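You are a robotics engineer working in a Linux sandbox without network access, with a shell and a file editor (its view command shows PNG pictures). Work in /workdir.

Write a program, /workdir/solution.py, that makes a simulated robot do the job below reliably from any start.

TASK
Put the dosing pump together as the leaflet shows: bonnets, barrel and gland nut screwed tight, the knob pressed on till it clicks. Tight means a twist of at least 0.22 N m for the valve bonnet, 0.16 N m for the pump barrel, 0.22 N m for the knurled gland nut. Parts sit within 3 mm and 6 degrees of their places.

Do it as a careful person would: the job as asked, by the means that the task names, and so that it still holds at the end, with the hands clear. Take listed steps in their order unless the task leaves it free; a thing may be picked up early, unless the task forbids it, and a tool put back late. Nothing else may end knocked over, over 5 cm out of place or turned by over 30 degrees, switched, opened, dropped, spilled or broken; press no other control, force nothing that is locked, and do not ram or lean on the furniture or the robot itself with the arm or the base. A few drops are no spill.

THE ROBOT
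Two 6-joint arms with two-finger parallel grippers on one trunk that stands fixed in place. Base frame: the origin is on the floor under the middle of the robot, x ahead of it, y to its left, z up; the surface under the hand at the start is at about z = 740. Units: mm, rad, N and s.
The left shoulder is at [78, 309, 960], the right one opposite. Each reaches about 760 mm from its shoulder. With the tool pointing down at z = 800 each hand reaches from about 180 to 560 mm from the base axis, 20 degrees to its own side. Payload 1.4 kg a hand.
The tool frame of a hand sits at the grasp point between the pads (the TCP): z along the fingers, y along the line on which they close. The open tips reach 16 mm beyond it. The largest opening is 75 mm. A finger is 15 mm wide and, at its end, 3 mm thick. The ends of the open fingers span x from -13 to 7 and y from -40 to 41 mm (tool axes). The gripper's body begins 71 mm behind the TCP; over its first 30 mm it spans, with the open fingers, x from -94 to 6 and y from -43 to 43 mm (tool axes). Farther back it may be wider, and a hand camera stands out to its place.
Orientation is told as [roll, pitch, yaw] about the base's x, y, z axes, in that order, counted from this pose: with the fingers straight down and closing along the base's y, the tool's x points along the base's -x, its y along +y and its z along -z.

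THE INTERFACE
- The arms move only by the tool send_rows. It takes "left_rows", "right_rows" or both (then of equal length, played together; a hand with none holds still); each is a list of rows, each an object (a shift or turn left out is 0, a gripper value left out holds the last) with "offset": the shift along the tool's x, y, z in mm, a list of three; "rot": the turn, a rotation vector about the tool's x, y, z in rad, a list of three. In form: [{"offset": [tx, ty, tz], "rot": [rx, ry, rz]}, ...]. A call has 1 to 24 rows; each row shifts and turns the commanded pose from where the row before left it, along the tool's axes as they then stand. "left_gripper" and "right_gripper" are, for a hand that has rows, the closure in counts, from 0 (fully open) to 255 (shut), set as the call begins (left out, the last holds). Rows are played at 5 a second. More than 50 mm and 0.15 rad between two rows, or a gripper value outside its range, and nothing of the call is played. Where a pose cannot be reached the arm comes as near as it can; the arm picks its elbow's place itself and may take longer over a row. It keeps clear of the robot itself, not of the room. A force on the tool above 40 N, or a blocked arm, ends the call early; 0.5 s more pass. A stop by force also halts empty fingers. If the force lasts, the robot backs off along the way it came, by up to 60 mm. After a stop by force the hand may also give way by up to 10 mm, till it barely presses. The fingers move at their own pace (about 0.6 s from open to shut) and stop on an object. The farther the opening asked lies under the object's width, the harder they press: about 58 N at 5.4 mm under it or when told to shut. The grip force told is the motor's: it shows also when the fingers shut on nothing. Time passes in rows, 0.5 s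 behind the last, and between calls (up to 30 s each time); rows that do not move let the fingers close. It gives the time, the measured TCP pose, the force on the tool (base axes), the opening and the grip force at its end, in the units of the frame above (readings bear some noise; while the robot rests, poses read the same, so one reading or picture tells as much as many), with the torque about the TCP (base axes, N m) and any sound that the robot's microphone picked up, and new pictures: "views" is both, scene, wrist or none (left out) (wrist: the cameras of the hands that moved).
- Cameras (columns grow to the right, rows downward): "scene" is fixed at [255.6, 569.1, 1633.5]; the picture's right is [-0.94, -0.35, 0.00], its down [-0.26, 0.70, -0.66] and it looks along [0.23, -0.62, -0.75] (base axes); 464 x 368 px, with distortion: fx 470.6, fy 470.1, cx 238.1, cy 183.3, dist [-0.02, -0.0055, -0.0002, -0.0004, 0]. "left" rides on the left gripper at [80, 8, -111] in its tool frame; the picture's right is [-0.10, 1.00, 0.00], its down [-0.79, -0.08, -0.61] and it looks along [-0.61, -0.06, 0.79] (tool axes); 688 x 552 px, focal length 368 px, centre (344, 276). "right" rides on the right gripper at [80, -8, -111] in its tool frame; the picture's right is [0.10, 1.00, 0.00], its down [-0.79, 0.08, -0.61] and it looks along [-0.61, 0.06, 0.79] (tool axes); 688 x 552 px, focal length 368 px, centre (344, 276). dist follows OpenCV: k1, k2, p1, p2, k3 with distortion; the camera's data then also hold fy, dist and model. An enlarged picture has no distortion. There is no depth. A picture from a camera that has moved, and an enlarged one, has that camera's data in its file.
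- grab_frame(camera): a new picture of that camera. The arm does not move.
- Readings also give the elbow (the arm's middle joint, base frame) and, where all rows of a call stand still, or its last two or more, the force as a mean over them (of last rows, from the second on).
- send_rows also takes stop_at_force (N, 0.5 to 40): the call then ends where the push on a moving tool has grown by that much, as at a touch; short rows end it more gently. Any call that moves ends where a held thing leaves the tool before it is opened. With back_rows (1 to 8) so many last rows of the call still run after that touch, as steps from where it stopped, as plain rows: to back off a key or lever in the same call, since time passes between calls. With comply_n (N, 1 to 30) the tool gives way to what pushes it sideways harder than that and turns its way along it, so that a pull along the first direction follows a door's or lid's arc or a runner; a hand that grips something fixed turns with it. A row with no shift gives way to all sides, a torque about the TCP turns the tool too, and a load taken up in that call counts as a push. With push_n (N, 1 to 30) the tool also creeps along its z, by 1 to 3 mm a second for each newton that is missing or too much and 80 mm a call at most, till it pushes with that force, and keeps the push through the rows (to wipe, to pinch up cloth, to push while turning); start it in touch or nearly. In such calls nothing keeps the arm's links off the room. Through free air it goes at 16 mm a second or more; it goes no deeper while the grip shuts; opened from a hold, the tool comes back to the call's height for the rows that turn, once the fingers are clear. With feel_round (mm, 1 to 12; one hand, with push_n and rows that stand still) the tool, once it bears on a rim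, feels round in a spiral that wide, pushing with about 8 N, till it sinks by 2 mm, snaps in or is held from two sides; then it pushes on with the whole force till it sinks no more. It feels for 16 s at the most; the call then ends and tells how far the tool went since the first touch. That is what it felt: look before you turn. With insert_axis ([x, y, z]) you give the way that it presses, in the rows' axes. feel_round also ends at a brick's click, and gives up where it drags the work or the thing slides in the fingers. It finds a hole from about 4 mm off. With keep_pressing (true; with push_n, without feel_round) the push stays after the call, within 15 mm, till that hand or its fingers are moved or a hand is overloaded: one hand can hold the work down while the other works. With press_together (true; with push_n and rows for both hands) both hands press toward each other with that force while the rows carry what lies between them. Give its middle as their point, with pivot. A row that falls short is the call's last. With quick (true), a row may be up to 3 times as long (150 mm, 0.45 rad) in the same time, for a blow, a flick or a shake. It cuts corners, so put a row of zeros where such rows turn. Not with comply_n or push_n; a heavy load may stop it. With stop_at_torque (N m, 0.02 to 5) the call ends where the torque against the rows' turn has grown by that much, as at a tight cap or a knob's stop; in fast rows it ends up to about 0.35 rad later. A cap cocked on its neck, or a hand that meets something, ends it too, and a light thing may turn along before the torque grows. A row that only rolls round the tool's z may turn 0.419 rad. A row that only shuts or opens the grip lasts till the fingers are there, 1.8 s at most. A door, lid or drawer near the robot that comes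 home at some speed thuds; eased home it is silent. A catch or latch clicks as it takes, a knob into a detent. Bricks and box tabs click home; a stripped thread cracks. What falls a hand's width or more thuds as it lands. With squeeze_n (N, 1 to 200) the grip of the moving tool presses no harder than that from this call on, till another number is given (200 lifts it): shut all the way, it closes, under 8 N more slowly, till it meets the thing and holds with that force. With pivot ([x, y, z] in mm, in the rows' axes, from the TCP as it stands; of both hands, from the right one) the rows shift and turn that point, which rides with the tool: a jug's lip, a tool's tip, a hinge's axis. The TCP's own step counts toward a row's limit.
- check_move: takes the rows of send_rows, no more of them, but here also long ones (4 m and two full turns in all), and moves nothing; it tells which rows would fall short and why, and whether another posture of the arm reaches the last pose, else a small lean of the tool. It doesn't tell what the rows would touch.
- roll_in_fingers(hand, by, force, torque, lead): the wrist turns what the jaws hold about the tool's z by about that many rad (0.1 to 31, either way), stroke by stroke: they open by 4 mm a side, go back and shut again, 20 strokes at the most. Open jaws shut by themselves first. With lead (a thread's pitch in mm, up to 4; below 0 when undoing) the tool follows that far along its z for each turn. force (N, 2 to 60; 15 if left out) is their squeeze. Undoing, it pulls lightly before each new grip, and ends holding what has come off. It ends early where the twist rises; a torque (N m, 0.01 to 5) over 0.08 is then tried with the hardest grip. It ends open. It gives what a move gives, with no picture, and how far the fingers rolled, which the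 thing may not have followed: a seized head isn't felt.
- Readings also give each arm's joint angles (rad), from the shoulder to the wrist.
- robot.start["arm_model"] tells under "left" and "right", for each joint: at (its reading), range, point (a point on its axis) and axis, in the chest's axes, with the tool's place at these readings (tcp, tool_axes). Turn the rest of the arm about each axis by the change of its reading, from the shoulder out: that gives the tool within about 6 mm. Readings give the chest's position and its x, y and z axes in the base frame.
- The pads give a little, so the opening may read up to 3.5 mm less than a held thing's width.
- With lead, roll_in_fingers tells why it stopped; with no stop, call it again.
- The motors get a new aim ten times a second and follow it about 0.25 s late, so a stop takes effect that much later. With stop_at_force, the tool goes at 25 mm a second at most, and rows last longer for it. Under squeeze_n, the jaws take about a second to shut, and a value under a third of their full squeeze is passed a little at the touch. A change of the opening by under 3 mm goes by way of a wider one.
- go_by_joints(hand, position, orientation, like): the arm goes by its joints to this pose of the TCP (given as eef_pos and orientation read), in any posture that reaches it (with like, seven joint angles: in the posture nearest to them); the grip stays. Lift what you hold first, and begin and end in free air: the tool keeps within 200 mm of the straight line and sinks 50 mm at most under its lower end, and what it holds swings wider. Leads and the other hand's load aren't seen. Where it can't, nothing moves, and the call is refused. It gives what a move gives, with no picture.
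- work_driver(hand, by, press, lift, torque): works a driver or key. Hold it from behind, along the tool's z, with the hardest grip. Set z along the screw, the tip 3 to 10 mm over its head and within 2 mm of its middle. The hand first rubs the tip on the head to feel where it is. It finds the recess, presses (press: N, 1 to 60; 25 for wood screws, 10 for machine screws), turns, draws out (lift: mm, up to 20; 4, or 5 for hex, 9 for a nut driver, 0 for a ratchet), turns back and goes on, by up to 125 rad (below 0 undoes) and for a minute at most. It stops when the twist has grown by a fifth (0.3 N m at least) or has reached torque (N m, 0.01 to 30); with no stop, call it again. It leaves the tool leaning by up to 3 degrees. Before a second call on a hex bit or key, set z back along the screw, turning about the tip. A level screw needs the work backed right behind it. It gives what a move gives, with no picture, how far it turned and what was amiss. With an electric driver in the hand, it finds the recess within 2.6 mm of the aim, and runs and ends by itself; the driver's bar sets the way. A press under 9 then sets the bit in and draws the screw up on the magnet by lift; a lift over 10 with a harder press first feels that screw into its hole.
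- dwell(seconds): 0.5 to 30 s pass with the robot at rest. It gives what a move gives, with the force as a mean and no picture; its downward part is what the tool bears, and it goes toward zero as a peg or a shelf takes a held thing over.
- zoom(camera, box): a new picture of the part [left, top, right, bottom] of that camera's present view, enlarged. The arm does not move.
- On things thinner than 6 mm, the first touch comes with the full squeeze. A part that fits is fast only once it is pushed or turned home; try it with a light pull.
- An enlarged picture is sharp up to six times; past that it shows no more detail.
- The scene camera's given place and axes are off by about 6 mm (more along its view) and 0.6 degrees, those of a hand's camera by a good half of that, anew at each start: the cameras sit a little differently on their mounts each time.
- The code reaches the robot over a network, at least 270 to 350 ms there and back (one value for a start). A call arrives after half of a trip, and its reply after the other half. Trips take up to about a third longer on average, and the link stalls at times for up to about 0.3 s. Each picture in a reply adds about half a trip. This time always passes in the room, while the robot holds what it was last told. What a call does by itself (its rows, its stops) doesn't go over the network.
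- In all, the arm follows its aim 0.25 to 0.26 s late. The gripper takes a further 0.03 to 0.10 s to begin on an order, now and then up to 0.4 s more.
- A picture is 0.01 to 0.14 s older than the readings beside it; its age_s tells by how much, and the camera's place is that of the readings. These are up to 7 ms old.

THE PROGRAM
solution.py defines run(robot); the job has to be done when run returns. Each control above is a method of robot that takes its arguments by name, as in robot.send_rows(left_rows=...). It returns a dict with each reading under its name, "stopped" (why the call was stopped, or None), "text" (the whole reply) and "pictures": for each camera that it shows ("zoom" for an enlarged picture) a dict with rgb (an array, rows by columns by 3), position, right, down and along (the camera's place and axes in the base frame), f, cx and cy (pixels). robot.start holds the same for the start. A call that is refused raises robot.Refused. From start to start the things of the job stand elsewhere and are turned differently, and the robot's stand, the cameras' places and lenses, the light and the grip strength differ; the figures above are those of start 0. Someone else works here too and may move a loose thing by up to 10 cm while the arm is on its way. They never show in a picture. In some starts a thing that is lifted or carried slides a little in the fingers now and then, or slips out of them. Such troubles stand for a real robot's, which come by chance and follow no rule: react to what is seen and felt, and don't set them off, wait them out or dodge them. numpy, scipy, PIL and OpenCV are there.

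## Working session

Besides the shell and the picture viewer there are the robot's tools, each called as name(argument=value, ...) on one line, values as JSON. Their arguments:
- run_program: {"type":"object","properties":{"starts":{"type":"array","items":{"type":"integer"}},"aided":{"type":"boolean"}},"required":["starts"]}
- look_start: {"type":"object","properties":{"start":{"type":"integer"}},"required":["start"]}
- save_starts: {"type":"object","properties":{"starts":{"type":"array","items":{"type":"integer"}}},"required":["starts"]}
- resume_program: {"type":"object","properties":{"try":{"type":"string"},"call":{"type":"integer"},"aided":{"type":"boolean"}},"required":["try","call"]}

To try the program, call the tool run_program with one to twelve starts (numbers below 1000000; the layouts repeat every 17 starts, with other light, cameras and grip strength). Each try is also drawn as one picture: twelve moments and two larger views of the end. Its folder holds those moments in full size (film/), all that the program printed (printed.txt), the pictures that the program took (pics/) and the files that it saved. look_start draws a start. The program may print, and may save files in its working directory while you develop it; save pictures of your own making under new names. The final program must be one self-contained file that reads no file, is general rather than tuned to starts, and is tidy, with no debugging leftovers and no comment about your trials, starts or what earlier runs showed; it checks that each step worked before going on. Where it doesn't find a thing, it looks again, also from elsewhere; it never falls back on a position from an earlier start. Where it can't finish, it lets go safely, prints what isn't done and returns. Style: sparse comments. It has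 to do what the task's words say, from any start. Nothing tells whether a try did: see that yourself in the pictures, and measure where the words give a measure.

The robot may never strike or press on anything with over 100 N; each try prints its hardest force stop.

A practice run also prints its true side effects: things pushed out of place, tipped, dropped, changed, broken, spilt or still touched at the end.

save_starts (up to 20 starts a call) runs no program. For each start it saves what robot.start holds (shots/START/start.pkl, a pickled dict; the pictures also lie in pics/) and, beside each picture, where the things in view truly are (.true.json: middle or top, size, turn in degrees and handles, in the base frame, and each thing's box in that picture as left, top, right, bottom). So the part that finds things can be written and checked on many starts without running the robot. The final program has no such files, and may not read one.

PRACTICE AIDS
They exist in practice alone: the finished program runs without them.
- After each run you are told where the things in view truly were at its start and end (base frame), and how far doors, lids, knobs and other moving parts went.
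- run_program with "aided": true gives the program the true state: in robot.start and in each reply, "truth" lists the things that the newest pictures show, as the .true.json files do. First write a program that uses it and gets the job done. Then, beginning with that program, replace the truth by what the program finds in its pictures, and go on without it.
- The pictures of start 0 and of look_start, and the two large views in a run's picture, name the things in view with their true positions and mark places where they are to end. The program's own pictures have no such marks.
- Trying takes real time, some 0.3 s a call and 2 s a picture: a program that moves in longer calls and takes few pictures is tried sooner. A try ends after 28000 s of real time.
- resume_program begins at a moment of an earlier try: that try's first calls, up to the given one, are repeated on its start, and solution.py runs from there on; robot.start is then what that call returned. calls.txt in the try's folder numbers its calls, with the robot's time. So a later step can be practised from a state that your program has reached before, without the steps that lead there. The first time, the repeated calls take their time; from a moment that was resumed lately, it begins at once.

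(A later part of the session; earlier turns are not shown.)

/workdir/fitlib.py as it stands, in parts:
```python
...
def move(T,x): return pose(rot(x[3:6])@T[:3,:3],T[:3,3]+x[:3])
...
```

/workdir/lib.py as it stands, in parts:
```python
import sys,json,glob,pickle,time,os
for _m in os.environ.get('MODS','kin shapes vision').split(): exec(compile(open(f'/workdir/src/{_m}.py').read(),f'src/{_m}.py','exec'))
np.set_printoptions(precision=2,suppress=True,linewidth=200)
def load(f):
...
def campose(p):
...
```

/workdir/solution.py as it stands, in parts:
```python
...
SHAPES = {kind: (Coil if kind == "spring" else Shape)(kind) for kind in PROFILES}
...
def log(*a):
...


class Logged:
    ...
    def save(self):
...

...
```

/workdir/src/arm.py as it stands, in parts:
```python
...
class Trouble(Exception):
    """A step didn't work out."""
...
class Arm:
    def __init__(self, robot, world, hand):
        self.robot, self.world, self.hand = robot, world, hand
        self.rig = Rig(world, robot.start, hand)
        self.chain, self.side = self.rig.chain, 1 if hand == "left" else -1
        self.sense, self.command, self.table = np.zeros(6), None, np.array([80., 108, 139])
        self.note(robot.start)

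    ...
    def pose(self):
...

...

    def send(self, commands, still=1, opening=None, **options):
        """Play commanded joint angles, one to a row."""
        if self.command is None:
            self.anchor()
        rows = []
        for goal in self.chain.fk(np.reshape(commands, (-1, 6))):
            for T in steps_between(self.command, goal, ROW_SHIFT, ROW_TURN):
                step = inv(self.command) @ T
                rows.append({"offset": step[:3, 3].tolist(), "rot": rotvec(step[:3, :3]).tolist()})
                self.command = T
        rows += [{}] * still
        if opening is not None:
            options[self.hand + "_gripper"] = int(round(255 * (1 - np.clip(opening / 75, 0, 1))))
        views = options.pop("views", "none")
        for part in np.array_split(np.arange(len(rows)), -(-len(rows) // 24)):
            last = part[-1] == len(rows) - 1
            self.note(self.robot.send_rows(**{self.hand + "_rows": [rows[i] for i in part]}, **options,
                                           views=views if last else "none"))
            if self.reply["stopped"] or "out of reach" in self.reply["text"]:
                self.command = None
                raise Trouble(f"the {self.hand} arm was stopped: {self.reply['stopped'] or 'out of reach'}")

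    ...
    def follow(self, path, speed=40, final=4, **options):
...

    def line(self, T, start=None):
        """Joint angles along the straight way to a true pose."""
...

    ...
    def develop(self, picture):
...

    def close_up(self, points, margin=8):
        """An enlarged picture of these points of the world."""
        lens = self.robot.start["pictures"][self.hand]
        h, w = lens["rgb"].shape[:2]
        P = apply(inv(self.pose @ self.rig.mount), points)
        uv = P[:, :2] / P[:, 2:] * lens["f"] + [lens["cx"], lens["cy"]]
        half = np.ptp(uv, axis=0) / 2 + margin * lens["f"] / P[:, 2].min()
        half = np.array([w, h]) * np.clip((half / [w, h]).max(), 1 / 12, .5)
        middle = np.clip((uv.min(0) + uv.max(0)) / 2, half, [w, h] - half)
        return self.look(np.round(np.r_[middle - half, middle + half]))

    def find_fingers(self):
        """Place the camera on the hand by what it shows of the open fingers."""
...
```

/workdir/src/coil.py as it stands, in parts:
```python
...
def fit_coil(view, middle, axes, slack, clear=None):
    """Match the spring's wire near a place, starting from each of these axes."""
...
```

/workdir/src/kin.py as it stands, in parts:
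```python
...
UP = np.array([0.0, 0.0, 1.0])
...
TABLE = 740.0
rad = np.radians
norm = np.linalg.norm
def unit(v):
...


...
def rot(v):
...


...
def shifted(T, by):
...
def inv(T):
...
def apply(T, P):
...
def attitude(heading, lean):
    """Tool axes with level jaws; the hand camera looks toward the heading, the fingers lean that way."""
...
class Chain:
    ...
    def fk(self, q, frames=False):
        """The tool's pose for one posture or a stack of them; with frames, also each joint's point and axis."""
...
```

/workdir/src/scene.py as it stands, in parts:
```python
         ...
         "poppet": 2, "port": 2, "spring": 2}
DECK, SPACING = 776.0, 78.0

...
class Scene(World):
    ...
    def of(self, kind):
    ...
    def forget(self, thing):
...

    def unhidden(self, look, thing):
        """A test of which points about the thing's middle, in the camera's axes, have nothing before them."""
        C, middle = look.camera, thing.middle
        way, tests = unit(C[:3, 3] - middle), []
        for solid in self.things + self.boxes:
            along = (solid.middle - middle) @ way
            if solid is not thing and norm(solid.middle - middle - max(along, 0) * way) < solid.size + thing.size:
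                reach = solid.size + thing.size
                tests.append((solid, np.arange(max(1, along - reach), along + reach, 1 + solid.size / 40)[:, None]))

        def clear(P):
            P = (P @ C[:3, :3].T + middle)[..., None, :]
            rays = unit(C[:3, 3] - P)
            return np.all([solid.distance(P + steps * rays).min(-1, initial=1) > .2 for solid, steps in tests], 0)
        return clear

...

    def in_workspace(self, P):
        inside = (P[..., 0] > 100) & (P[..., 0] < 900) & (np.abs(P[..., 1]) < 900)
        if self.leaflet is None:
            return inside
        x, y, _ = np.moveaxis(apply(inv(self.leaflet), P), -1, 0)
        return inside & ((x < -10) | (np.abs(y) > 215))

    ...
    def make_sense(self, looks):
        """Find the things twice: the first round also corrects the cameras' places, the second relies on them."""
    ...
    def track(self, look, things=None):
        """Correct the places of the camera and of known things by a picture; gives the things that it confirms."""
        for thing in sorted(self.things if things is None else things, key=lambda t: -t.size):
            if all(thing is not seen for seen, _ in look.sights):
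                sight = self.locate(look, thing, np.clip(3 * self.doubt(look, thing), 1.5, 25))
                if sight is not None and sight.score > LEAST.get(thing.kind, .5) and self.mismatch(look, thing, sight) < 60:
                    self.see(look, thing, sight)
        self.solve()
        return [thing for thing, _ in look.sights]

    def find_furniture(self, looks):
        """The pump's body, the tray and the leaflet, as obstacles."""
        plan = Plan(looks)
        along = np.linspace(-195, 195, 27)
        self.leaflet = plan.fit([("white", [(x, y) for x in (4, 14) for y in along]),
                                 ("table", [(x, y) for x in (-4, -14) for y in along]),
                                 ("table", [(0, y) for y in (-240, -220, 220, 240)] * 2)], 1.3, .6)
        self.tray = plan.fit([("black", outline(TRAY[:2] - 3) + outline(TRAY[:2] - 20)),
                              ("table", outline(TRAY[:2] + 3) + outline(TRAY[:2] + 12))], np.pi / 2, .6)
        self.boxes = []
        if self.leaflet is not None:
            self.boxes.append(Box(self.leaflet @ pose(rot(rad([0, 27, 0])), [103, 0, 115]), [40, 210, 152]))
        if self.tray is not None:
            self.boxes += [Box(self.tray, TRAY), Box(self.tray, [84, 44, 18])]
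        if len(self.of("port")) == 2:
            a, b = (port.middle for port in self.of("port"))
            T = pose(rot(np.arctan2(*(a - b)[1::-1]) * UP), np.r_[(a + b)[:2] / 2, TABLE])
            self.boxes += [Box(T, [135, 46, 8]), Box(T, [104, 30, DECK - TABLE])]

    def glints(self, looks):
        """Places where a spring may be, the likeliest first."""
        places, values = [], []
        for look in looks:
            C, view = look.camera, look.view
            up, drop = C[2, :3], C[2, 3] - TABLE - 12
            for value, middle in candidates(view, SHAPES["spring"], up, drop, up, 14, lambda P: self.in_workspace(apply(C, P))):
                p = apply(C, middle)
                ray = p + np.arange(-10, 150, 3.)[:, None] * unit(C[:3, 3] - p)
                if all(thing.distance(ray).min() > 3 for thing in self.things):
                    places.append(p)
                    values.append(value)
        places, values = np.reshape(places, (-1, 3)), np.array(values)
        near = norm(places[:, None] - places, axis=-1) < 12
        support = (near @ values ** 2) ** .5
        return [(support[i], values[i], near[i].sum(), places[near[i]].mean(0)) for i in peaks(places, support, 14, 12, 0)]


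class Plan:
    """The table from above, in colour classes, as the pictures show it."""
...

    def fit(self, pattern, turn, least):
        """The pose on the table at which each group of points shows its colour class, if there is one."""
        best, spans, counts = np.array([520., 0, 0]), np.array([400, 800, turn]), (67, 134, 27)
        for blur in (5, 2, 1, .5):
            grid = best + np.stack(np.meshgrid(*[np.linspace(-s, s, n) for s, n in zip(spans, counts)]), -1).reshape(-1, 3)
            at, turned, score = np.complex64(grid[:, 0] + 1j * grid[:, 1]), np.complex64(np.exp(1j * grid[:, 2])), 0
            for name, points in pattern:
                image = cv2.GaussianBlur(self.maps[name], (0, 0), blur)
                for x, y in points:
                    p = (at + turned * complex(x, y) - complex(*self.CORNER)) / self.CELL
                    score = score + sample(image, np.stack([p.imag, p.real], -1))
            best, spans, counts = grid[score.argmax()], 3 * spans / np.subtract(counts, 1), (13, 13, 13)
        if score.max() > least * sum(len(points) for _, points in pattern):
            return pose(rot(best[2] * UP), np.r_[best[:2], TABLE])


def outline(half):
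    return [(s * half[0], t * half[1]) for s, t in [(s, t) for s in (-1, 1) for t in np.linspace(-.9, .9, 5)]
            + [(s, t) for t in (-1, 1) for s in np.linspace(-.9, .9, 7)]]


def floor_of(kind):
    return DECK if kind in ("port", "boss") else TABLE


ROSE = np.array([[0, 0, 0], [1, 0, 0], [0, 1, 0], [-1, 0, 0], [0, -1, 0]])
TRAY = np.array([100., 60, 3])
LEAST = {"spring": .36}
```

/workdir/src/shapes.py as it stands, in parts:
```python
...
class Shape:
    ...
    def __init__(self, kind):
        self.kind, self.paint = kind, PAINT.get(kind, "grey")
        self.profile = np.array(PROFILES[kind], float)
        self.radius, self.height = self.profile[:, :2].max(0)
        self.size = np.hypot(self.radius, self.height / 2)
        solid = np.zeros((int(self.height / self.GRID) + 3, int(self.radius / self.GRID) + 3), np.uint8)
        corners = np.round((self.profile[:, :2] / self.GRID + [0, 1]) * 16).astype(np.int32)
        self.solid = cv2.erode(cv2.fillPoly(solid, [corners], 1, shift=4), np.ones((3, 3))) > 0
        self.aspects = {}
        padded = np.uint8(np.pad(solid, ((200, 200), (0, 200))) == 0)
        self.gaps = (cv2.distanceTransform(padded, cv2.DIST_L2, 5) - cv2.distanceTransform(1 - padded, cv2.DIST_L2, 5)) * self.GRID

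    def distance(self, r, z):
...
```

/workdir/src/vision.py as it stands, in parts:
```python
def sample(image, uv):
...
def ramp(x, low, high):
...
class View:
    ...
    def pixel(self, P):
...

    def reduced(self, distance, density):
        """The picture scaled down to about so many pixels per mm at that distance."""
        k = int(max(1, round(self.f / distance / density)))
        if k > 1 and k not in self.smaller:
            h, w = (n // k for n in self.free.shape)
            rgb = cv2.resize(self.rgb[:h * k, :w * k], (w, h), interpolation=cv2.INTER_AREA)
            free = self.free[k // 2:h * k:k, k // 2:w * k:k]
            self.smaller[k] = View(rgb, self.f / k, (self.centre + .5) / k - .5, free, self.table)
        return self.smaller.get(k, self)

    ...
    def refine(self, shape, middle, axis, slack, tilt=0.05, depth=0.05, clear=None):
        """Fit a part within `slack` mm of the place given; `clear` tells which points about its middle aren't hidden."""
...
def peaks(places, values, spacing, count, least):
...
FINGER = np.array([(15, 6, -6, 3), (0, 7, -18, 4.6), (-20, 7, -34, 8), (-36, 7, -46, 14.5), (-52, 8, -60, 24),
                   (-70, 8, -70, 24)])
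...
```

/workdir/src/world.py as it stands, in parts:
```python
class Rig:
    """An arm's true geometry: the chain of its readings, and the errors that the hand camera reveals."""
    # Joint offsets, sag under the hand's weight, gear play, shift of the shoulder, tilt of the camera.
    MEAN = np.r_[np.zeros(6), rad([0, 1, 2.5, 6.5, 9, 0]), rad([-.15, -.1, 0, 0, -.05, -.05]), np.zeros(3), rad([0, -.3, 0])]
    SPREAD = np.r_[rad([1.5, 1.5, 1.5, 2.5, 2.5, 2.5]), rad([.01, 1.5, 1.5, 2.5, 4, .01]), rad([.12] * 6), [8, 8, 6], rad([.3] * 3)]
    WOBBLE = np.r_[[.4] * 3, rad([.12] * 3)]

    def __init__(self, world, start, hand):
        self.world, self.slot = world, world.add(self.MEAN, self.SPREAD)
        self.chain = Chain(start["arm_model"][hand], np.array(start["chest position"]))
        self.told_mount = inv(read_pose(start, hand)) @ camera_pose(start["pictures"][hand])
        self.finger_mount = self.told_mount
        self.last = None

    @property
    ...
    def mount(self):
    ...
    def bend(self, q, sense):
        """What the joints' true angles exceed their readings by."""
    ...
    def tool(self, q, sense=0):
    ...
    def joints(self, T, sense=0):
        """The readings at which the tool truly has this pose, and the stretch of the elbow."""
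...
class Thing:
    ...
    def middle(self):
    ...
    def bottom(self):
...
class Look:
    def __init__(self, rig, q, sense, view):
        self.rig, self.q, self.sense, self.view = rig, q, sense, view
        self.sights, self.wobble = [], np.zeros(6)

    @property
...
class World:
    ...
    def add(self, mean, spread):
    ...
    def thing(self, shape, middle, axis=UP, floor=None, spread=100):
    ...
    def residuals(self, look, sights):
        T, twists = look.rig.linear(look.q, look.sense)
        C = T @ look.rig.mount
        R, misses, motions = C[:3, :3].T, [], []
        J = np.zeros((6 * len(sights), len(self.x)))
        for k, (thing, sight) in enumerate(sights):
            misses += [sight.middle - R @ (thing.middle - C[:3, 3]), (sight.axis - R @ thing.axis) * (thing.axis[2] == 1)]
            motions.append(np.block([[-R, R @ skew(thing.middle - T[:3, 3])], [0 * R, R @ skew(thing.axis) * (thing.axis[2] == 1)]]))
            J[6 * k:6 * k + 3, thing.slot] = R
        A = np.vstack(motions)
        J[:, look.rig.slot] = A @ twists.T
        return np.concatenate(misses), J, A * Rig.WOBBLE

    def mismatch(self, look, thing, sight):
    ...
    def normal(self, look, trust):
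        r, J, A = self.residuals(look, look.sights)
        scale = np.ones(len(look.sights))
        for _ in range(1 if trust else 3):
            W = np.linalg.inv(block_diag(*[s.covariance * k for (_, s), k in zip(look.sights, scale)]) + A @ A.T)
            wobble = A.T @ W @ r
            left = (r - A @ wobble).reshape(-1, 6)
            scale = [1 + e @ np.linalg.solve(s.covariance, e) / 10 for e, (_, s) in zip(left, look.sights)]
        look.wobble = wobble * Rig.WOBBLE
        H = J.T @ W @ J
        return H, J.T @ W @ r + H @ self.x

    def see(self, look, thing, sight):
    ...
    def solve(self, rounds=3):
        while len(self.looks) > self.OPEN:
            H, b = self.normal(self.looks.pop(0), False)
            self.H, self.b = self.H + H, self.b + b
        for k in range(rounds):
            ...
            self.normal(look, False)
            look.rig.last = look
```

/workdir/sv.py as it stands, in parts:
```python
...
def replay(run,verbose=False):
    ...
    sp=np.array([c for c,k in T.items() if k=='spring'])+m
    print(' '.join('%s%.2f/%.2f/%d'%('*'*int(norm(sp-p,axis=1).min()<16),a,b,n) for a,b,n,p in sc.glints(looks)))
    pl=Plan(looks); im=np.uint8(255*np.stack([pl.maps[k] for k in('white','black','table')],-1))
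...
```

View /workdir/v/a.png

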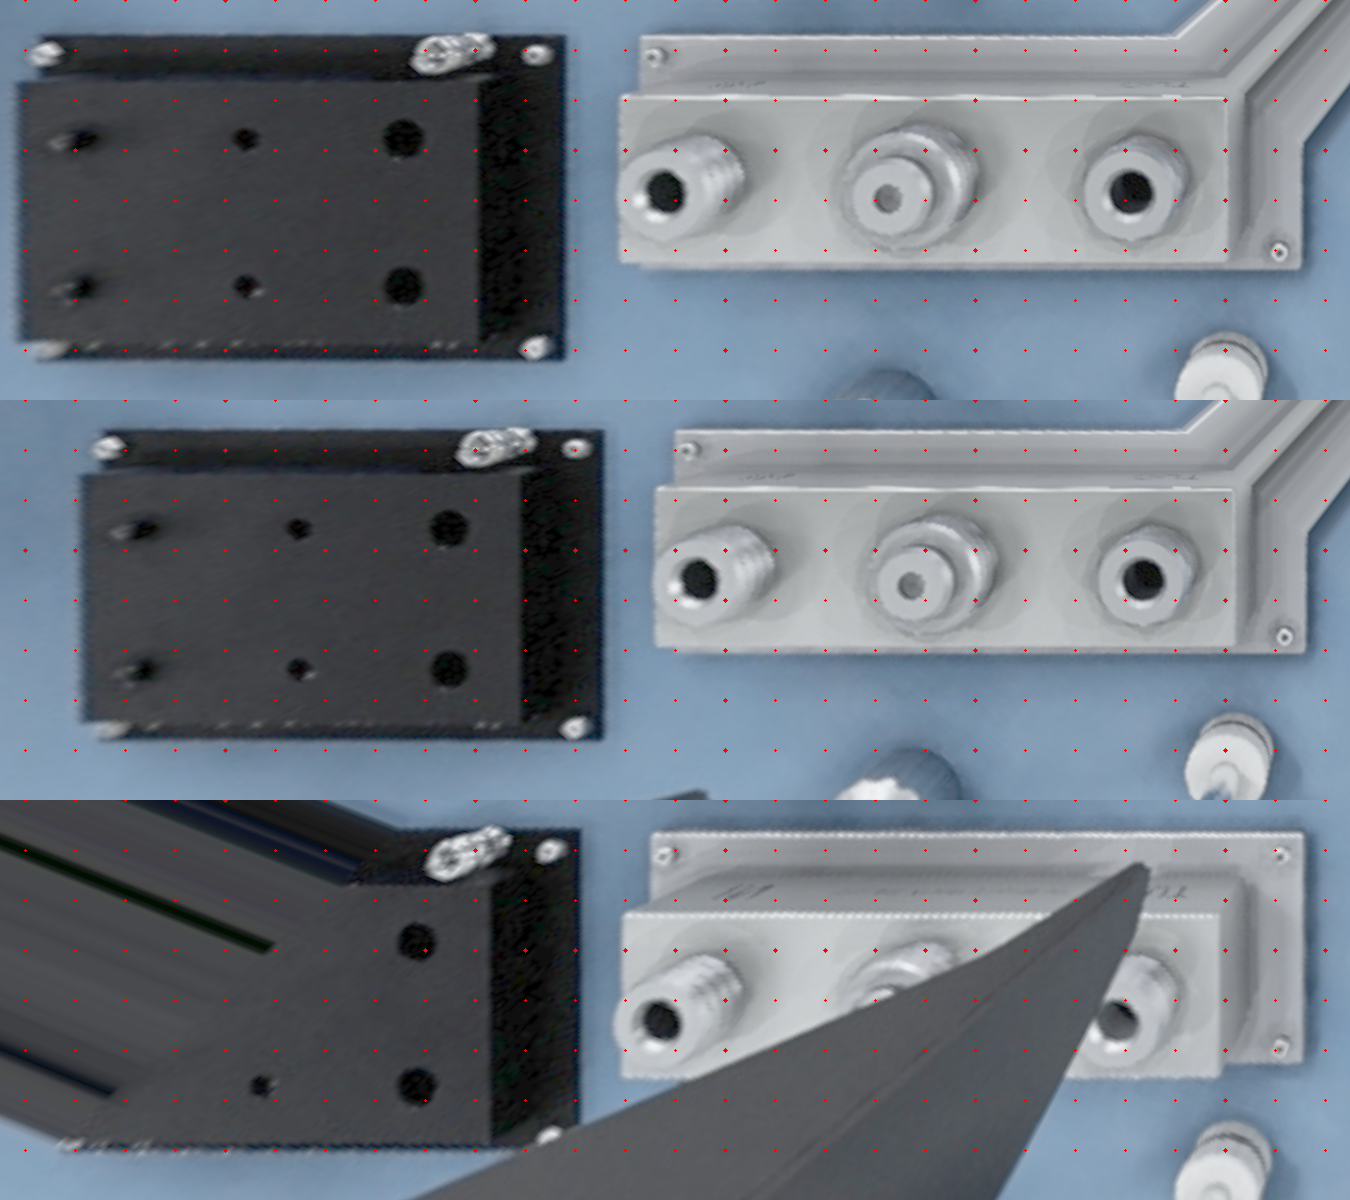

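```bash
cd /workdir
python - <<'E'
s=open('src/scene.py').read()
a=s.index('    def find_furniture(self'); b=s.index('    def glints(self')
s=s[:a]+'''    def find_furniture(self, looks):
        """The leaflet, the pump's body and the tray beside it, as obstacles."""
        plan, along = Plan(looks), np.linspace(-195, 195, 27)
        self.leaflet = plan.fit([("white", [(x, y) for x in (4, 14) for y in along]),
                                 ("table", [(x, y) for x in (-4, -14) for y in along]),
                                 ("table", [(0, y) for y in (-240, -220, 220, 240)] * 2)])
        self.boxes, self.screws = [], []
        if self.leaflet is not None:
            self.boxes.append(Box(self.leaflet @ pose(rot(rad([0, 27, 0])), [103, 0, 115]), [40, 210, 152]))
        if self.pump is not None:
            tops = CORNERS * [88, 50, 0]
            trays = [self.pump @ pose(np.eye(3), corner * [270, 19.5, 0]) for corner in CORNERS]
            self.tray = max(trays, key=lambda T: plan.read("black", apply(T, np.r_[tops, .9 * tops, 1.1 * tops])).mean())
            self.boxes += [Box(self.tray, [107, 65, 3]), Box(self.tray, [88, 50, 18]), Box(self.pump, [130, 46, 8]),
                           Box(self.pump, [104, 30, DECK - TABLE])]
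            self.screws = np.r_[apply(self.tray, CORNERS * [98, 57, 0] + 6 * UP), apply(self.pump, CORNERS * [123, 38, 0] + 11 * UP)]

    @property
    def pump(self):
        if len(self.of("port")) == 2 and len(self.of("boss")) == 1:
            a, b = (port.middle for port in self.of("port"))
            return pose(rot(np.arctan2(*(a - b)[1::-1]) * UP), np.r_[(a + b)[:2] / 2, TABLE])

'''+s[b:]
s=s.replace("if all(thing.distance(ray).min() > 3 for thing in self.things):","if all(thing.distance(ray).min() > 3 for thing in self.things) and all(norm(ray - s, axis=1).min() > 7 for s in self.screws):")
s=s.replace("return [(support[i], values[i], near[i].sum(), places[near[i]].mean(0)) for i in peaks(places, support, 14, 12, 0)]","return [places[near[i]].mean(0) for i in peaks(places, support, 14, 12, 0)]")
s=s.replace('''    def fit(self, pattern, turn, least):
        """The pose on the table at which each group of points shows its colour class, if there is one."""
        best, spans, counts = np.array([520., 0, 0]), np.array([400, 800, turn]), (67, 134, 27)''','''    def read(self, name, P):
        return sample(self.maps[name], ((P[..., :2] - self.CORNER) / self.CELL)[..., ::-1])

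    def fit(self, pattern):
        """The pose on the table at which each group of points shows its colour class, if there is one."""
        best, spans, counts = np.array([650., 0, 0]), np.array([300, 600, 1.3]), (41, 61, 27)''')
s=s.replace("score.max() > least *","score.max() > .6 *")
a=s.index('def outline(half)'); b=s.index('def floor_of')
s=s[:a]+s[b:]
s=s.replace("TRAY = np.array([100., 60, 3])","CORNERS = np.array([[1, 1, 0], [1, -1, 0], [-1, -1, 0], [-1, 1, 0]])")
s=s.replace("DECK, SPACING = 776.0, 78.0","DECK, SPACING = 778.0, 78.0")
open('src/scene.py','w').write(s)
s=open('sv.py').read()
s=s[:s.index("    print(' '.join('%s%.2f/")]+"    print(''.join('*' if norm(sp-p,axis=1).min()<16 else '.' for p in sc.glints(looks)), sc.leaflet is not None,(inv(sc.pump)@sc.tray)[:2,3])\n"
open('sv.py','w').write(s)
s=open('src/arm.py').read()
s=s.replace('''        self.sense, self.command, self.table =''','''        self.load = None
        self.sense, self.command, self.table =''')
s=s.replace('''    def send(self, commands, still=1,''','''    def send(self, commands=(), still=1,''')
s=s.replace('''        for goal in self.chain.fk(np.reshape(commands, (-1, 6))):''','''        low, high = self.chain.range.T
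        for goal in self.chain.fk(np.clip(np.reshape(commands, (-1, 6)), low + .01, high - .01)):''')
s=s.replace('''        for part in np.array_split(np.arange(len(rows)), -(-len(rows) // 24)):''','''        for part in np.array_split(np.arange(len(rows)), [*range(len(rows) % 24 or 24, len(rows), 24)]):''')
open('src/arm.py','w').write(s)
E
cat > src/plan.py <<'E'


# Where the fingertips end above a part's bottom, and the width between the pads there.
GRIP = {"seat": (8.8, 28), "poppet": (15, 19), "spring": (4, 14), "ring": (1.8, 39), "bush": (7.8, 38), "bonnet": (29, 30),
        "barrel": (42, 40), "nut": (6, 50), "piston": (68, 12), "knob": (5, 26)}
PINCH = np.array([0, 0, 9.0])
Load = namedtuple("Load", "shape middle axis")


def box_points(low, high, step):
    grid = np.stack(np.meshgrid(*[np.linspace(a, b, int((b - a) / step) + 2) for a, b in zip(low, high)]), -1).reshape(-1, 3)
    return grid[((grid == low) | (grid == high)).any(1)]


BODY = np.vstack([box_points([-92, -44, -100], [6, 44, -64], 14), box_points([-80, -40, -200], [-8, 40, -100], 25),
                  box_points([0, -6, -140], [64, 6, -124], 16), box_points([68, -22, -136], [100, 22, -108], 14)])


def hand_points(width, load=None):
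    """Points on the hand and on what it holds, in the tool's frame."""
    points = []
    for z in (15, 11, 6, 0, -7, -14, -22, -30, -40, -52, -62):
        near, far, thick = (np.interp(-z, -FINGER[:, 0], FINGER[:, k]) for k in (1, 2, 3))
        points += [(x, side * (width / 2 + y), z) for x in np.linspace(near, far, 3 + int(z < 0) + int(z < -25))
                   for y in (0, thick) for side in (1, -1)]
    return np.vstack([points, BODY] + ([] if load is None else [part_points(*load)]))


def part_points(shape, middle, axis):
    x, a = unit(np.cross(axis, [.3, .5, .2])), np.arange(10)[:, None] * np.pi / 5
    circle = np.cos(a) * x + np.sin(a) * np.cross(axis, x)
    return np.vstack([middle + (z - shape.height / 2) * axis + r * circle for r, z in shape.hull])


def clearance(T, points, solids):
    """The least gap at each tool pose between the points and the table or the solids; more is asked far from the tips."""
    P = apply(T, points)
    gaps = P[..., 2] - TABLE
    for solid in solids:
        near = np.abs(P - solid.middle).max(-1) < solid.size + 30
        gaps[near] = np.minimum(gaps[near], solid.distance(P[near]))
    return (gaps - .07 * np.clip(norm(points - PINCH, axis=1) - 12, 0, 80)).min(-1)


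def strain(arm, T):
    """The joint angles for tool poses, and a cost that grows toward the arm's limits and is infinite past them."""
    q, stretch = arm.rig.joints(T)
    low, high = arm.chain.range.T
    true = q + np.maximum(arm.rig.bend(q, 0), 0)
    room = np.degrees(np.minimum(q - low, high - true).min(-1))
    stretch = np.maximum(stretch, np.cos((q[..., 2] - arm.chain.zero[2]) / 2))
    near = np.minimum(norm(apply(T, [90, 0, -120])[..., :2] - arm.chain.base, axis=-1), norm(T[..., :2, 3] - arm.chain.base, axis=-1) - 60)
    chest = np.minimum(apply(T, [90, 0, -120])[..., 0], T[..., 0, 3])
    cost = 3 * ramp(stretch, .9, .995) ** 2 + 2 * ramp(room, 10, 1.5) ** 2 + 2 * ramp(near, 230, 170) + ramp(abs(q[..., 4] - np.pi / 2), .3, 1.3)
    return q, np.where((room > 1.5) & (stretch < .995) & (near > 170) & (chest > 110), cost, np.inf)


def crowding(gap):
    return np.where(gap > 0, 4 / (gap.clip(0) + .7), np.inf)


def upright_load(shape, lean, higher=0, aside=0):
    """An upright part as the hand holds it when it takes it with that lean."""
    up = attitude(0, lean)[2]
    rise = GRIP[shape.kind][0] + higher + 6 * np.cos(lean) + 5.8 * abs(np.sin(lean))
    return Load(shape, PINCH + (shape.height / 2 - rise) * up + aside * attitude(0, lean)[0], up)


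def carrying(load, middle, heading):
    """Tool poses that hold a load upright with its middle there."""
    forward = unit(np.cross([0, 1, 0], load.axis))
    R = rot(np.multiply.outer(heading, UP)) @ np.array([forward, np.cross(load.axis, forward), load.axis])
    return pose(R, middle - R @ load.middle)


def best_heading(arm, load, middle, rise, widths, solids, turn=0):
    """The cheapest heading to come down on a place from `rise` above it, and its cost; there it can go on by `turn`."""
    headings = np.arctan2(*(middle[:2] - arm.chain.base)[::-1]) + rad(np.arange(-100, 101, 5.))
    T = carrying(load, middle, headings)
    poses = [T, shifted(T, rise * UP)] + [carrying(load, middle, headings - turn)] * (turn > 0)
    cost = np.max([strain(arm, P)[1] for P in poses], 0) + .2 * np.abs(np.linspace(-1, 1, len(headings)))
    ok = np.isfinite(cost)
    if ok.any():
        points = np.vstack([hand_points(width) for width in widths])
        cost[ok] += crowding(np.min([clearance(P[ok], points, solids) for P in poses + [shifted(T, 10 * UP)]], 0))
    return cost.min(), headings[cost.argmin()]


def route(arm, goal, solids):
    """A joint path to a tool pose, clear of the solids and as low as can be."""
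    ends, points = np.array([arm.q, arm.rig.joints(goal)[0]]), hand_points(max(arm.width, 30), arm.load)
    best, widest = None, -np.inf
    for height, pull in [(height, pull) for pull in (0, 70, 150) for height in (0, 800, 830, 860, 890, 920, 950, 990)]:
        vias = [ends[0], raised(arm, ends[0], height, pull), raised(arm, ends[1], height, pull), ends[1]]
        path = np.vstack([np.linspace(a, b, int(norm(b - a) / .02) + 2) for a, b in zip(vias, vias[1:])])
        T = arm.rig.tool(path)
        gaps = clearance(T, points, solids)
        wanted = np.min([np.full(len(T), 16)] + [min(gaps[k], 16) - 1.5 + .15 * norm(T[:, :3, 3] - T[k, :3, 3], axis=1) for k in (0, -1)], 0)
        spare = (gaps - wanted).min() - 30 * np.isinf(strain(arm, T[5:-5])[1]).mean() if len(T) > 10 else (gaps - wanted).min()
        if spare > widest:
            best, widest = path, spare
        if spare > -.5:
            break
    if widest < -12:
        raise Trouble(f"the {arm.hand} hand finds no free way")
    return best


def raised(arm, q, height, pull):
    """The posture lifted to a height and drawn toward the shoulder, leaning more where the arm needs it."""
    T = arm.rig.tool(q)
    out = unit(np.r_[T[:2, 3] - arm.chain.base, 0])
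    pull = min(pull, max(0, norm(T[:2, 3] - arm.chain.base) - 330))
    place = T[:3, 3] + max(0, height - T[2, 3]) * UP - pull * out
    if norm(place - T[:3, 3]) < 1:
        return q
    options, cost = strain(arm, pose(rot(np.multiply.outer(rad(np.arange(0, 40, 3.)), np.cross(out, UP))) @ T[:3, :3], place))
    return options[(cost + .15 * np.arange(len(cost))).argmin()] if np.isfinite(cost).any() else q
E
python - <<'E'
s=open('/workdir/src/shapes.py').read()
s=s.replace('''        self.aspects = {}
''','''        self.aspects, self.hull = {}, cv2.convexHull(np.float32(np.r_[self.profile[:, :2], [[0, 0], [0, self.height]]]))[:, 0]
''')
open('/workdir/src/shapes.py','w').write(s)
E
export OMP_NUM_THREADS=1; python sv.py 3 1 7 > v/o1.txt & python sv.py 16 9 > v/o2.txt; wait; cat v/o1.txt v/o2.txt | grep -v boss
```

```text
start 3 32s 15
..*...*..... True [-270.    19.5]
start 1 26s 14
**.......... True [-270.    19.5]
start 7 27s 15
.*.*........ True [270.  -19.5]
start 16 18s 13
.......*.... True [-270.    19.5]
start 9 26s 15
**.......... True [-270.    19.5]
```

```bash
cd /workdir; python - <<'E'
s=open('src/world.py').read()
s=s.replace('''        self.sights, self.wobble = [], np.zeros(6)
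''','''        self.sights, self.wobble, self.spread = [], np.zeros(6), Rig.WOBBLE
''')
s=s.replace("return np.concatenate(misses), J, A * Rig.WOBBLE","return np.concatenate(misses), J, A * look.spread")
s=s.replace("look.wobble = wobble * Rig.WOBBLE","look.wobble = wobble * look.spread")
s=s.replace('''            look.rig.last = look
''','''            if look.spread is Rig.WOBBLE:
                look.rig.last = look
''')
s=s.replace("    WOBBLE = np.r_[[.4] * 3, rad([.12] * 3)]\n","    WOBBLE, STRAINED = np.r_[[.4] * 3, rad([.12] * 3)], np.r_[[4] * 3, rad([1.2] * 3)]\n")
open('src/world.py','w').write(s)
s=open('src/arm.py').read()
s=s.replace('''    def close_up(self''','''    def glance(self):
        """The picture that came with the last move."""
        return self.develop(self.reply["pictures"][self.hand])

    def close_up(self''')
open('src/arm.py','w').write(s)
s=open('src/scene.py').read()
s=s.replace('''                if sight is not None and sight.score > LEAST''','''                log("      track", thing.kind, sight and (round(sight.score, 2), round(self.mismatch(look, thing, sight)), sight.middle - apply(inv(look.camera), thing.middle))) if sight else 0
                if sight is not None and sight.score > LEAST''')
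open('src/scene.py','w').write(s)
E
cat > src/job.py <<'E'


# Survey poses: distance and bearing from the shoulder, height, lean, turn of the heading.
SURVEY = [(320, 45, 960, 0, -10), (455, 40, 1000, 24, 0), (455, 8, 1000, 24, 0), (455, -24, 1000, 24, 0),
          (320, -42, 960, 0, 10), (300, -5, 960, 0, 0)]
FLAT = np.array([[np.cos(a), np.sin(a), 0] for a in np.arange(12) * np.pi / 12])


def level(v):
    return np.r_[v[:2], 0]


class Cell:
    """Both arms and the table: looking, taking and setting down."""

    def __init__(self, robot):
        self.scene = Scene()
        self.arms = [Arm(robot, self.scene, hand) for hand in ("right", "left")]
        self.parked = set()

    def solids(self, *but):
        return [solid for solid in self.scene.things + self.scene.boxes if solid not in but]

    def go(self, arm, T, **options):
        for other in self.arms:
            if other is not arm:
                self.park(other)
        self.parked.discard(arm)
        arm.follow(route(arm, T, self.solids()), **options)

    def park(self, arm):
        if arm not in self.parked:
            arm.follow(route(arm, pose(attitude(arm.side * 1.1, .1), [200, 570 * arm.side, 990]), self.solids()))
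            self.parked.add(arm)

    def survey(self):
        looks = []
        for arm in self.arms:
            for distance, bearing, height, lean, turn in SURVEY:
                a = rad(bearing) * arm.side
                place = np.r_[arm.chain.base + distance * np.array([np.cos(a), np.sin(a)]), height]
                self.go(arm, pose(attitude(a + rad(turn) * arm.side, rad(lean)), place), still=4, opening=75, views="wrist")
                picture = arm.reply["pictures"][arm.hand]
                if arm.rig.finger_mount is arm.rig.told_mount:
                    arm.find_fingers()
                looks.append(arm.develop(picture))
        self.scene.make_sense(looks)
        for place in self.scene.glints(looks):
            if len(self.scene.of("spring")) < 2:
                self.seek_spring(place)

    def viewpoint(self, place, pitch, bearing=0):
        """An arm and its pose for a look at a place from about that far off the vertical."""
        best = np.inf, None, None
        for arm in self.arms:
            heading = np.arctan2(*(place[:2] - arm.chain.base)[::-1]) + bearing
            for more, distance in [(more, distance) for more in rad([0, 10, 20, 30]) for distance in (270, 330)]:
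                R = attitude(heading, pitch + more - rad(16))
                T = pose(R, place - distance * attitude(heading, pitch + more)[:, 2] - R @ arm.rig.mount[:3, 3])
                cost = strain(arm, T)[1] + crowding(clearance(T, hand_points(75), self.solids()) - 15) + 3 * more
                cost += distance / 300 + .5 * (arm in self.parked)
                if cost < best[0]:
                    best = cost, arm, T
        if best[1] is None:
            raise Trouble("a place can't be looked at")
        return best[1:]

    def seek_spring(self, place):
        if any(norm(level(spring.middle - place)) < 12 for spring in self.scene.of("spring")):
            return
        arm, T = self.viewpoint(place, rad(12))
        self.go(arm, T, still=4, opening=75, views="wrist")
        self.scene.track(arm.glance())
        look = arm.close_up(place[None], 30)
        C, hint = look.camera, self.scene.thing(SHAPES["spring"], place)
        middle, clear = apply(inv(C), place), self.scene.unhidden(look, hint, -8)
        sight = fit_coil(look.view, middle, np.vstack([UP, FLAT]) @ C[:3, :3], 14, lambda P: clear(P - middle))
        sight = fit_coil(look.view, sight.middle, sight.axis, 2, lambda P: clear(P - middle))
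        log("spring?", place, sight.score, apply(C, sight.middle), C[:3, :3] @ sight.axis)
        if sight.score > LEAST["spring"] and all(norm(apply(C, sight.middle) - t.middle) > 10 for t in self.scene.things):
            self.scene.settle(look, sight)

    def observe(self, arm, look, strained=False):
        """Update the scene and the pose of the load from a picture; gives the things seen."""
        if strained:
            look.spread = Rig.STRAINED
        if arm.load is not None:
            self.check_load(arm, look)
        return self.scene.track(look)

    def check_load(self, arm, look):
        shape, middle, axis = arm.load
        M, view = arm.rig.mount, look.view
        guess = apply(inv(M), middle), axis @ M[:3, :3]
        if shape.kind == "spring":
            sight = fit_coil(view, *guess, 4)
        else:
            sight = view.reduced(140, 2).refine(shape, *guess, 2.5, depth=.02)
            sight = view.reduced(140, 5).refine(shape, sight.middle, sight.axis, .4, depth=.02)
        R = block_diag(M[:3, :3], M[:3, :3])
        miss = np.r_[apply(M, sight.middle) - middle, M[:3, :3] @ sight.axis - axis]
        log("   load", shape.kind, sight.score, miss[:3], np.degrees(miss[3:]))
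        if sight.score > LEAST.get(shape.kind, .5):
            prior = np.diag(np.r_[.8, .3, .8, .03, .01, .03] ** 2)
            change = prior @ np.linalg.solve(prior + R @ sight.covariance @ R.T, miss)
            arm.load = Load(shape, middle + change[:3], unit(axis + change[3:]))
        view.hide(shape, apply(inv(M), arm.load.middle), arm.load.axis @ M[:3, :3])

    def choose_grip(self, thing, middle, rise, turn=0):
        """The arm, hold and heading for taking a part that is to go to a place."""
        width, best = GRIP[thing.kind][1], (np.inf,)
        for arm in self.arms:
            for lean in rad(np.arange(-10, 60, 5)):
                load = upright_load(thing.shape, lean)
                there = best_heading(arm, load, middle, rise, [width + 8], self.solids(thing), turn)[0]
                if there < best[0]:
                    here, heading = best_heading(arm, load, thing.middle, headroom(thing), [width + 14], self.solids(thing))
                    cost = here + there + .3 * (arm in self.parked) + .5 * abs(lean - rad(15))
                    if cost < best[0]:
                        best = cost, arm, load, heading
        log("grip", thing.kind, thing.middle, *((best[0], best[1].hand, np.degrees(np.arccos(-best[2].axis[2])), np.degrees(best[3])) if len(best) > 1 else ()))
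        if len(best) == 1:
            raise Trouble(f"the {thing.kind} can't be reached")
        return best[1:]

    def take(self, arm, thing, load, heading):
        width, rise = GRIP[thing.kind][1], headroom(thing)
        self.go(arm, shifted(carrying(load, thing.middle, heading), rise * UP), opening=width + 14, still=4, views="wrist")
        if thing not in self.observe(arm, arm.glance()):
            raise Trouble(f"the {thing.kind} isn't where it was")
        T = carrying(load, thing.middle, heading)
        arm.follow(arm.line(T), 8, 2, still=3)
        log("  down", (inv(T) @ arm.pose)[:3, 3], arm.pose[:3, 3] - T[:3, 3])
        arm.send(still=5, opening=0)
        T = arm.pose
        log("  shut", arm.width, arm.reply[arm.hand + "_finger_force"])
        if abs(arm.width - width + 1) > 4:
            raise Trouble(f"the {thing.kind} isn't between the fingers")
        arm.load = Load(thing.shape, apply(inv(T), thing.middle) * [1, 0, 1], unit(thing.axis @ T[:3, :3] * [1, 0, 1]))
        self.scene.forget(thing)
        arm.follow(arm.line(shifted(T, 25 * UP)), 8, 4)

    def stack_top(self, base):
        return max(t.middle[2] + t.shape.height / 2 for t in self.scene.things if norm(level(t.middle - base.middle)) < 8)

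    def lower(self, arm, base, height, turn=0):
        """Bring the load's bottom down to a height above the bottom of a thing, on its axis; gives what is left."""
        shape = arm.load.shape
        goal = lambda: base.bottom + (height + shape.height / 2) * UP
        rise = self.stack_top(base) + 12 - base.bottom[2] - height
        heading = best_heading(arm, arm.load, goal(), rise, [arm.width + 8], self.solids(), turn)[1]
        self.go(arm, carrying(arm.load, goal() + rise * UP, heading), still=4, views="wrist")
        self.observe(arm, arm.glance())
        log("  hover", apply(arm.pose, arm.load.middle) - goal(), np.degrees(heading))
        above = carrying(arm.load, goal() + (rise - 7) * UP, heading)
        T = carrying(arm.load, goal() - UP, heading)
        arm.follow(np.vstack([arm.line(above), arm.line(T, above)]), 3, 2, still=3, views="wrist")
        log("  reading", apply(arm.pose, arm.load.middle) - goal())
        look = arm.glance()
        self.observe(arm, look, True)
        left = apply(look.camera @ inv(arm.rig.mount), arm.load.middle) - goal()
        log("  seen", left, arm.reply[arm.hand + "_ft_force"])
        return left

    def let_go(self, arm, middle):
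        thing = self.scene.thing(arm.load.shape, middle, UP, None, 1.5)
        rise, arm.load = headroom(thing), None
        self.scene.things.append(thing)
        arm.send(still=3, opening=GRIP[thing.kind][1] + 9)
        arm.follow(arm.line(shifted(arm.pose, rise * UP)), 8, 4, still=4, views="wrist")
        seen = thing in self.observe(arm, arm.glance())
        log("  left", thing.kind, seen, thing.middle - middle, thing.bottom)
        return thing


def headroom(thing):
    return thing.shape.height - GRIP[thing.kind][0] + 22
E
python - <<'E'
s=open('/workdir/src/vision.py').read()
s=s.replace('''    def reduced(self''','''    def hide(self, shape, middle, axis):
        """Leave out what a held part covers."""
        x, a = unit(np.cross(axis, middle)), np.arange(24)[:, None] * np.pi / 12
        circle = np.cos(a) * x + np.sin(a) * np.cross(axis, x)
        rims = [self.pixel(middle + (z - shape.height / 2) * axis + (r + 1.5) * circle) for r, z in shape.profile[:, :2]]
        for pair in zip(rims, rims[1:] + rims):
            cv2.fillConvexPoly(self.free, cv2.convexHull(np.int32(np.vstack(pair))), 0)
        self.smaller = {}

    def reduced(self''')
open('/workdir/src/vision.py','w').write(s)
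s=open('/workdir/src/scene.py').read()
s=s.replace("def unhidden(self, look, thing):","def unhidden(self, look, thing, lower=0):")
s=s.replace("C, middle = look.camera, thing.middle\n        way,","C, middle = look.camera, thing.middle\n        start = max(1, -lower)\n        way,")
s=s.replace("np.arange(max(1, along - reach)","np.arange(max(start, along - reach)")
s=s.replace('''    def in_workspace(self''','''    def settle(self, look, sight):
        """Add a part in whatever pose it has, resting on what is under it."""
        C, shape = look.camera, sight.shape
        middle, axis = apply(C, sight.middle), C[:3, :3] @ sight.axis
        if shape.kind == "spring" and axis[2] < 0:
            axis = -axis
        axis = UP if axis[2] > .97 else axis
        ray = unit(middle - C[:3, 3])
        places = middle + np.arange(-25, 25, .5)[:, None] * ray
        points = part_points(shape, np.zeros(3), axis)
        gaps = np.min([(places[:, None] + points)[..., 2] - TABLE] + [box.distance(places[:, None] + points) for box in self.boxes], 0).min(1)
        middle = places[(np.abs(gaps) + .1 * norm(places - middle, axis=1)).argmin()]
        floor = min((TABLE, TABLE + 3, TABLE + 8, TABLE + 18, DECK), key=lambda z: abs(z + shape.height / 2 - middle[2]))
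        thing = self.thing(shape, middle, axis, floor if axis is UP else None, 1.5)
        self.things.append(thing)
        self.see(look, thing, sight)
        self.solve()
        return thing

    def in_workspace(self''')
open('/workdir/src/scene.py','w').write(s)
E
cat > build.sh <<'E'
#!/bin/bash
cd /workdir; cat src/{kin,shapes,vision,coil,world,scene,arm,plan,job,dev}.py $1 > solution.py; python -m py_compile solution.py
E
chmod +x build.sh
cat > ex8.py <<'E'
def run(robot):
    robot = Logged(robot)
    try:
        c = Cell(robot); sc = c.scene
        c.survey()
        log([(t.kind, t.middle.round().tolist()) for t in sc.things])
        loose = lambda kind: [t for t in sc.of(kind) if t.floor is not None and t.axis is UP]
        def put(kind, base, height):
            thing = min(loose(kind), key=lambda t: norm(t.middle - base.middle))
            goal = lambda: base.bottom + (height + thing.shape.height / 2) * UP
            arm, load, heading = c.choose_grip(thing, goal(), c.stack_top(base) + 12 - base.bottom[2] - height)
            c.take(arm, thing, load, heading)
            c.lower(arm, base, height)
            return c.let_go(arm, goal())
        for port in sc.of("port"):
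            try:
                seat = put("seat", port, 8)
                poppet = put("poppet", seat, 3)
                put("spring", poppet, 23)
            except Trouble as e:
                log("TROUBLE", e)
        boss = sc.of("boss")[0]
        put("ring", boss, 15.6)
    except Exception:
        print(traceback.format_exc()[-700:])
    finally:
        robot.save()
E
./build.sh ex8.py; sed -i "s/^for _m in/def log(*a): pass\nfor _m in/" lib.py
```

```text
(no output)
```

run_program(starts=[5], aided=false)

```text
start 5: the program ran to its end; ended at 353 s after 75 calls; force stops 0; side effects: none; picture: runs/011_start5/film.png
truly, at the start (base frame, mm): valve seat middle [388.0, 175.0, 748.0], turned -176.0 degrees; poppet middle [642.0, 262.0, 755.0], turned 171.0 degrees; valve spring middle [501.0, 495.0, 748.0], turned 136.0 degrees; valve seat middle [353.0, 256.0, 748.0], turned -85.0 degrees; poppet middle [409.0, 104.0, 755.0], turned 44.0 degrees; valve spring middle [619.0, 216.0, 748.0], turned -110.0 degrees; seal ring middle [609.0, 94.0, 744.0], turned -166.0 degrees; piston middle [658.0, -99.0, 792.0], turned -110.0 degrees; guide bush middle [341.0, -132.0, 748.0], turned -4.0 degrees; valve bonnet middle [395.0, 389.0, 775.0], turned -81.0 degrees; valve bonnet middle [400.0, 496.0, 775.0], turned -45.0 degrees; pump barrel middle [607.0, -296.0, 780.0], turned -71.0 degrees; knurled gland nut middle [506.0, -109.0, 752.0], turned -96.0 degrees; rod knob middle [360.0, -61.0, 751.0], turned -131.0 degrees
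truly, at the end (base frame, mm): valve seat middle [486.0, 178.0, 796.0], turned -171.0 degrees; poppet middle [657.0, 48.0, 750.0], turned -161.0 degrees; valve spring middle [482.0, 24.0, 813.0], turned 43.0 degrees; valve seat middle [484.0, 22.0, 796.0], turned -60.0 degrees; poppet middle [475.0, 146.0, 789.0], turned 97.0 degrees; valve spring middle [481.0, 178.0, 813.0], turned -123.0 degrees; seal ring middle [609.0, 94.0, 744.0], turned -166.0 degrees; piston middle [658.0, -99.0, 792.0], turned -110.0 degrees; guide bush middle [341.0, -132.0, 748.0], turned -4.0 degrees; valve bonnet middle [395.0, 389.0, 775.0], turned -81.0 degrees; valve bonnet middle [400.0, 496.0, 775.0], turned -45.0 degrees; pump barrel middle [607.0, -296.0, 780.0], turned -71.0 degrees; knurled gland nut middle [506.0, -109.0, 752.0], turned -96.0 degrees; rod knob middle [360.0, -61.0, 751.0], turned -131.0 degrees; leaflet middle [814.0, 154.0, 873.0], turned -88.0 degrees
Traceback (most recent call last):
  File "solution.py", line 1486, in run
    put("ring", boss, 15.6)
    ~~~^^^^^^^^^^^^^^^^^^^^
  File "solution.py", line 1474, in put
    arm, load, heading = c.choose_grip(thing, goal(), c.stack_top(base) + 12 - base.bottom[2] - height)
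                         ~~~~~~~~~~~~~^^^^^^^^^^^^^^^^^^^^^^^^^^^^^^^^^^^^^^^^^^^^^^^^^^^^^^^^^^^^^^^^^
  File "solution.py", line 1380, in choose_grip
    raise Trouble(f"the {thing.kind} can't be reached")
<run_path>.Trouble: the ring can't be reached
```

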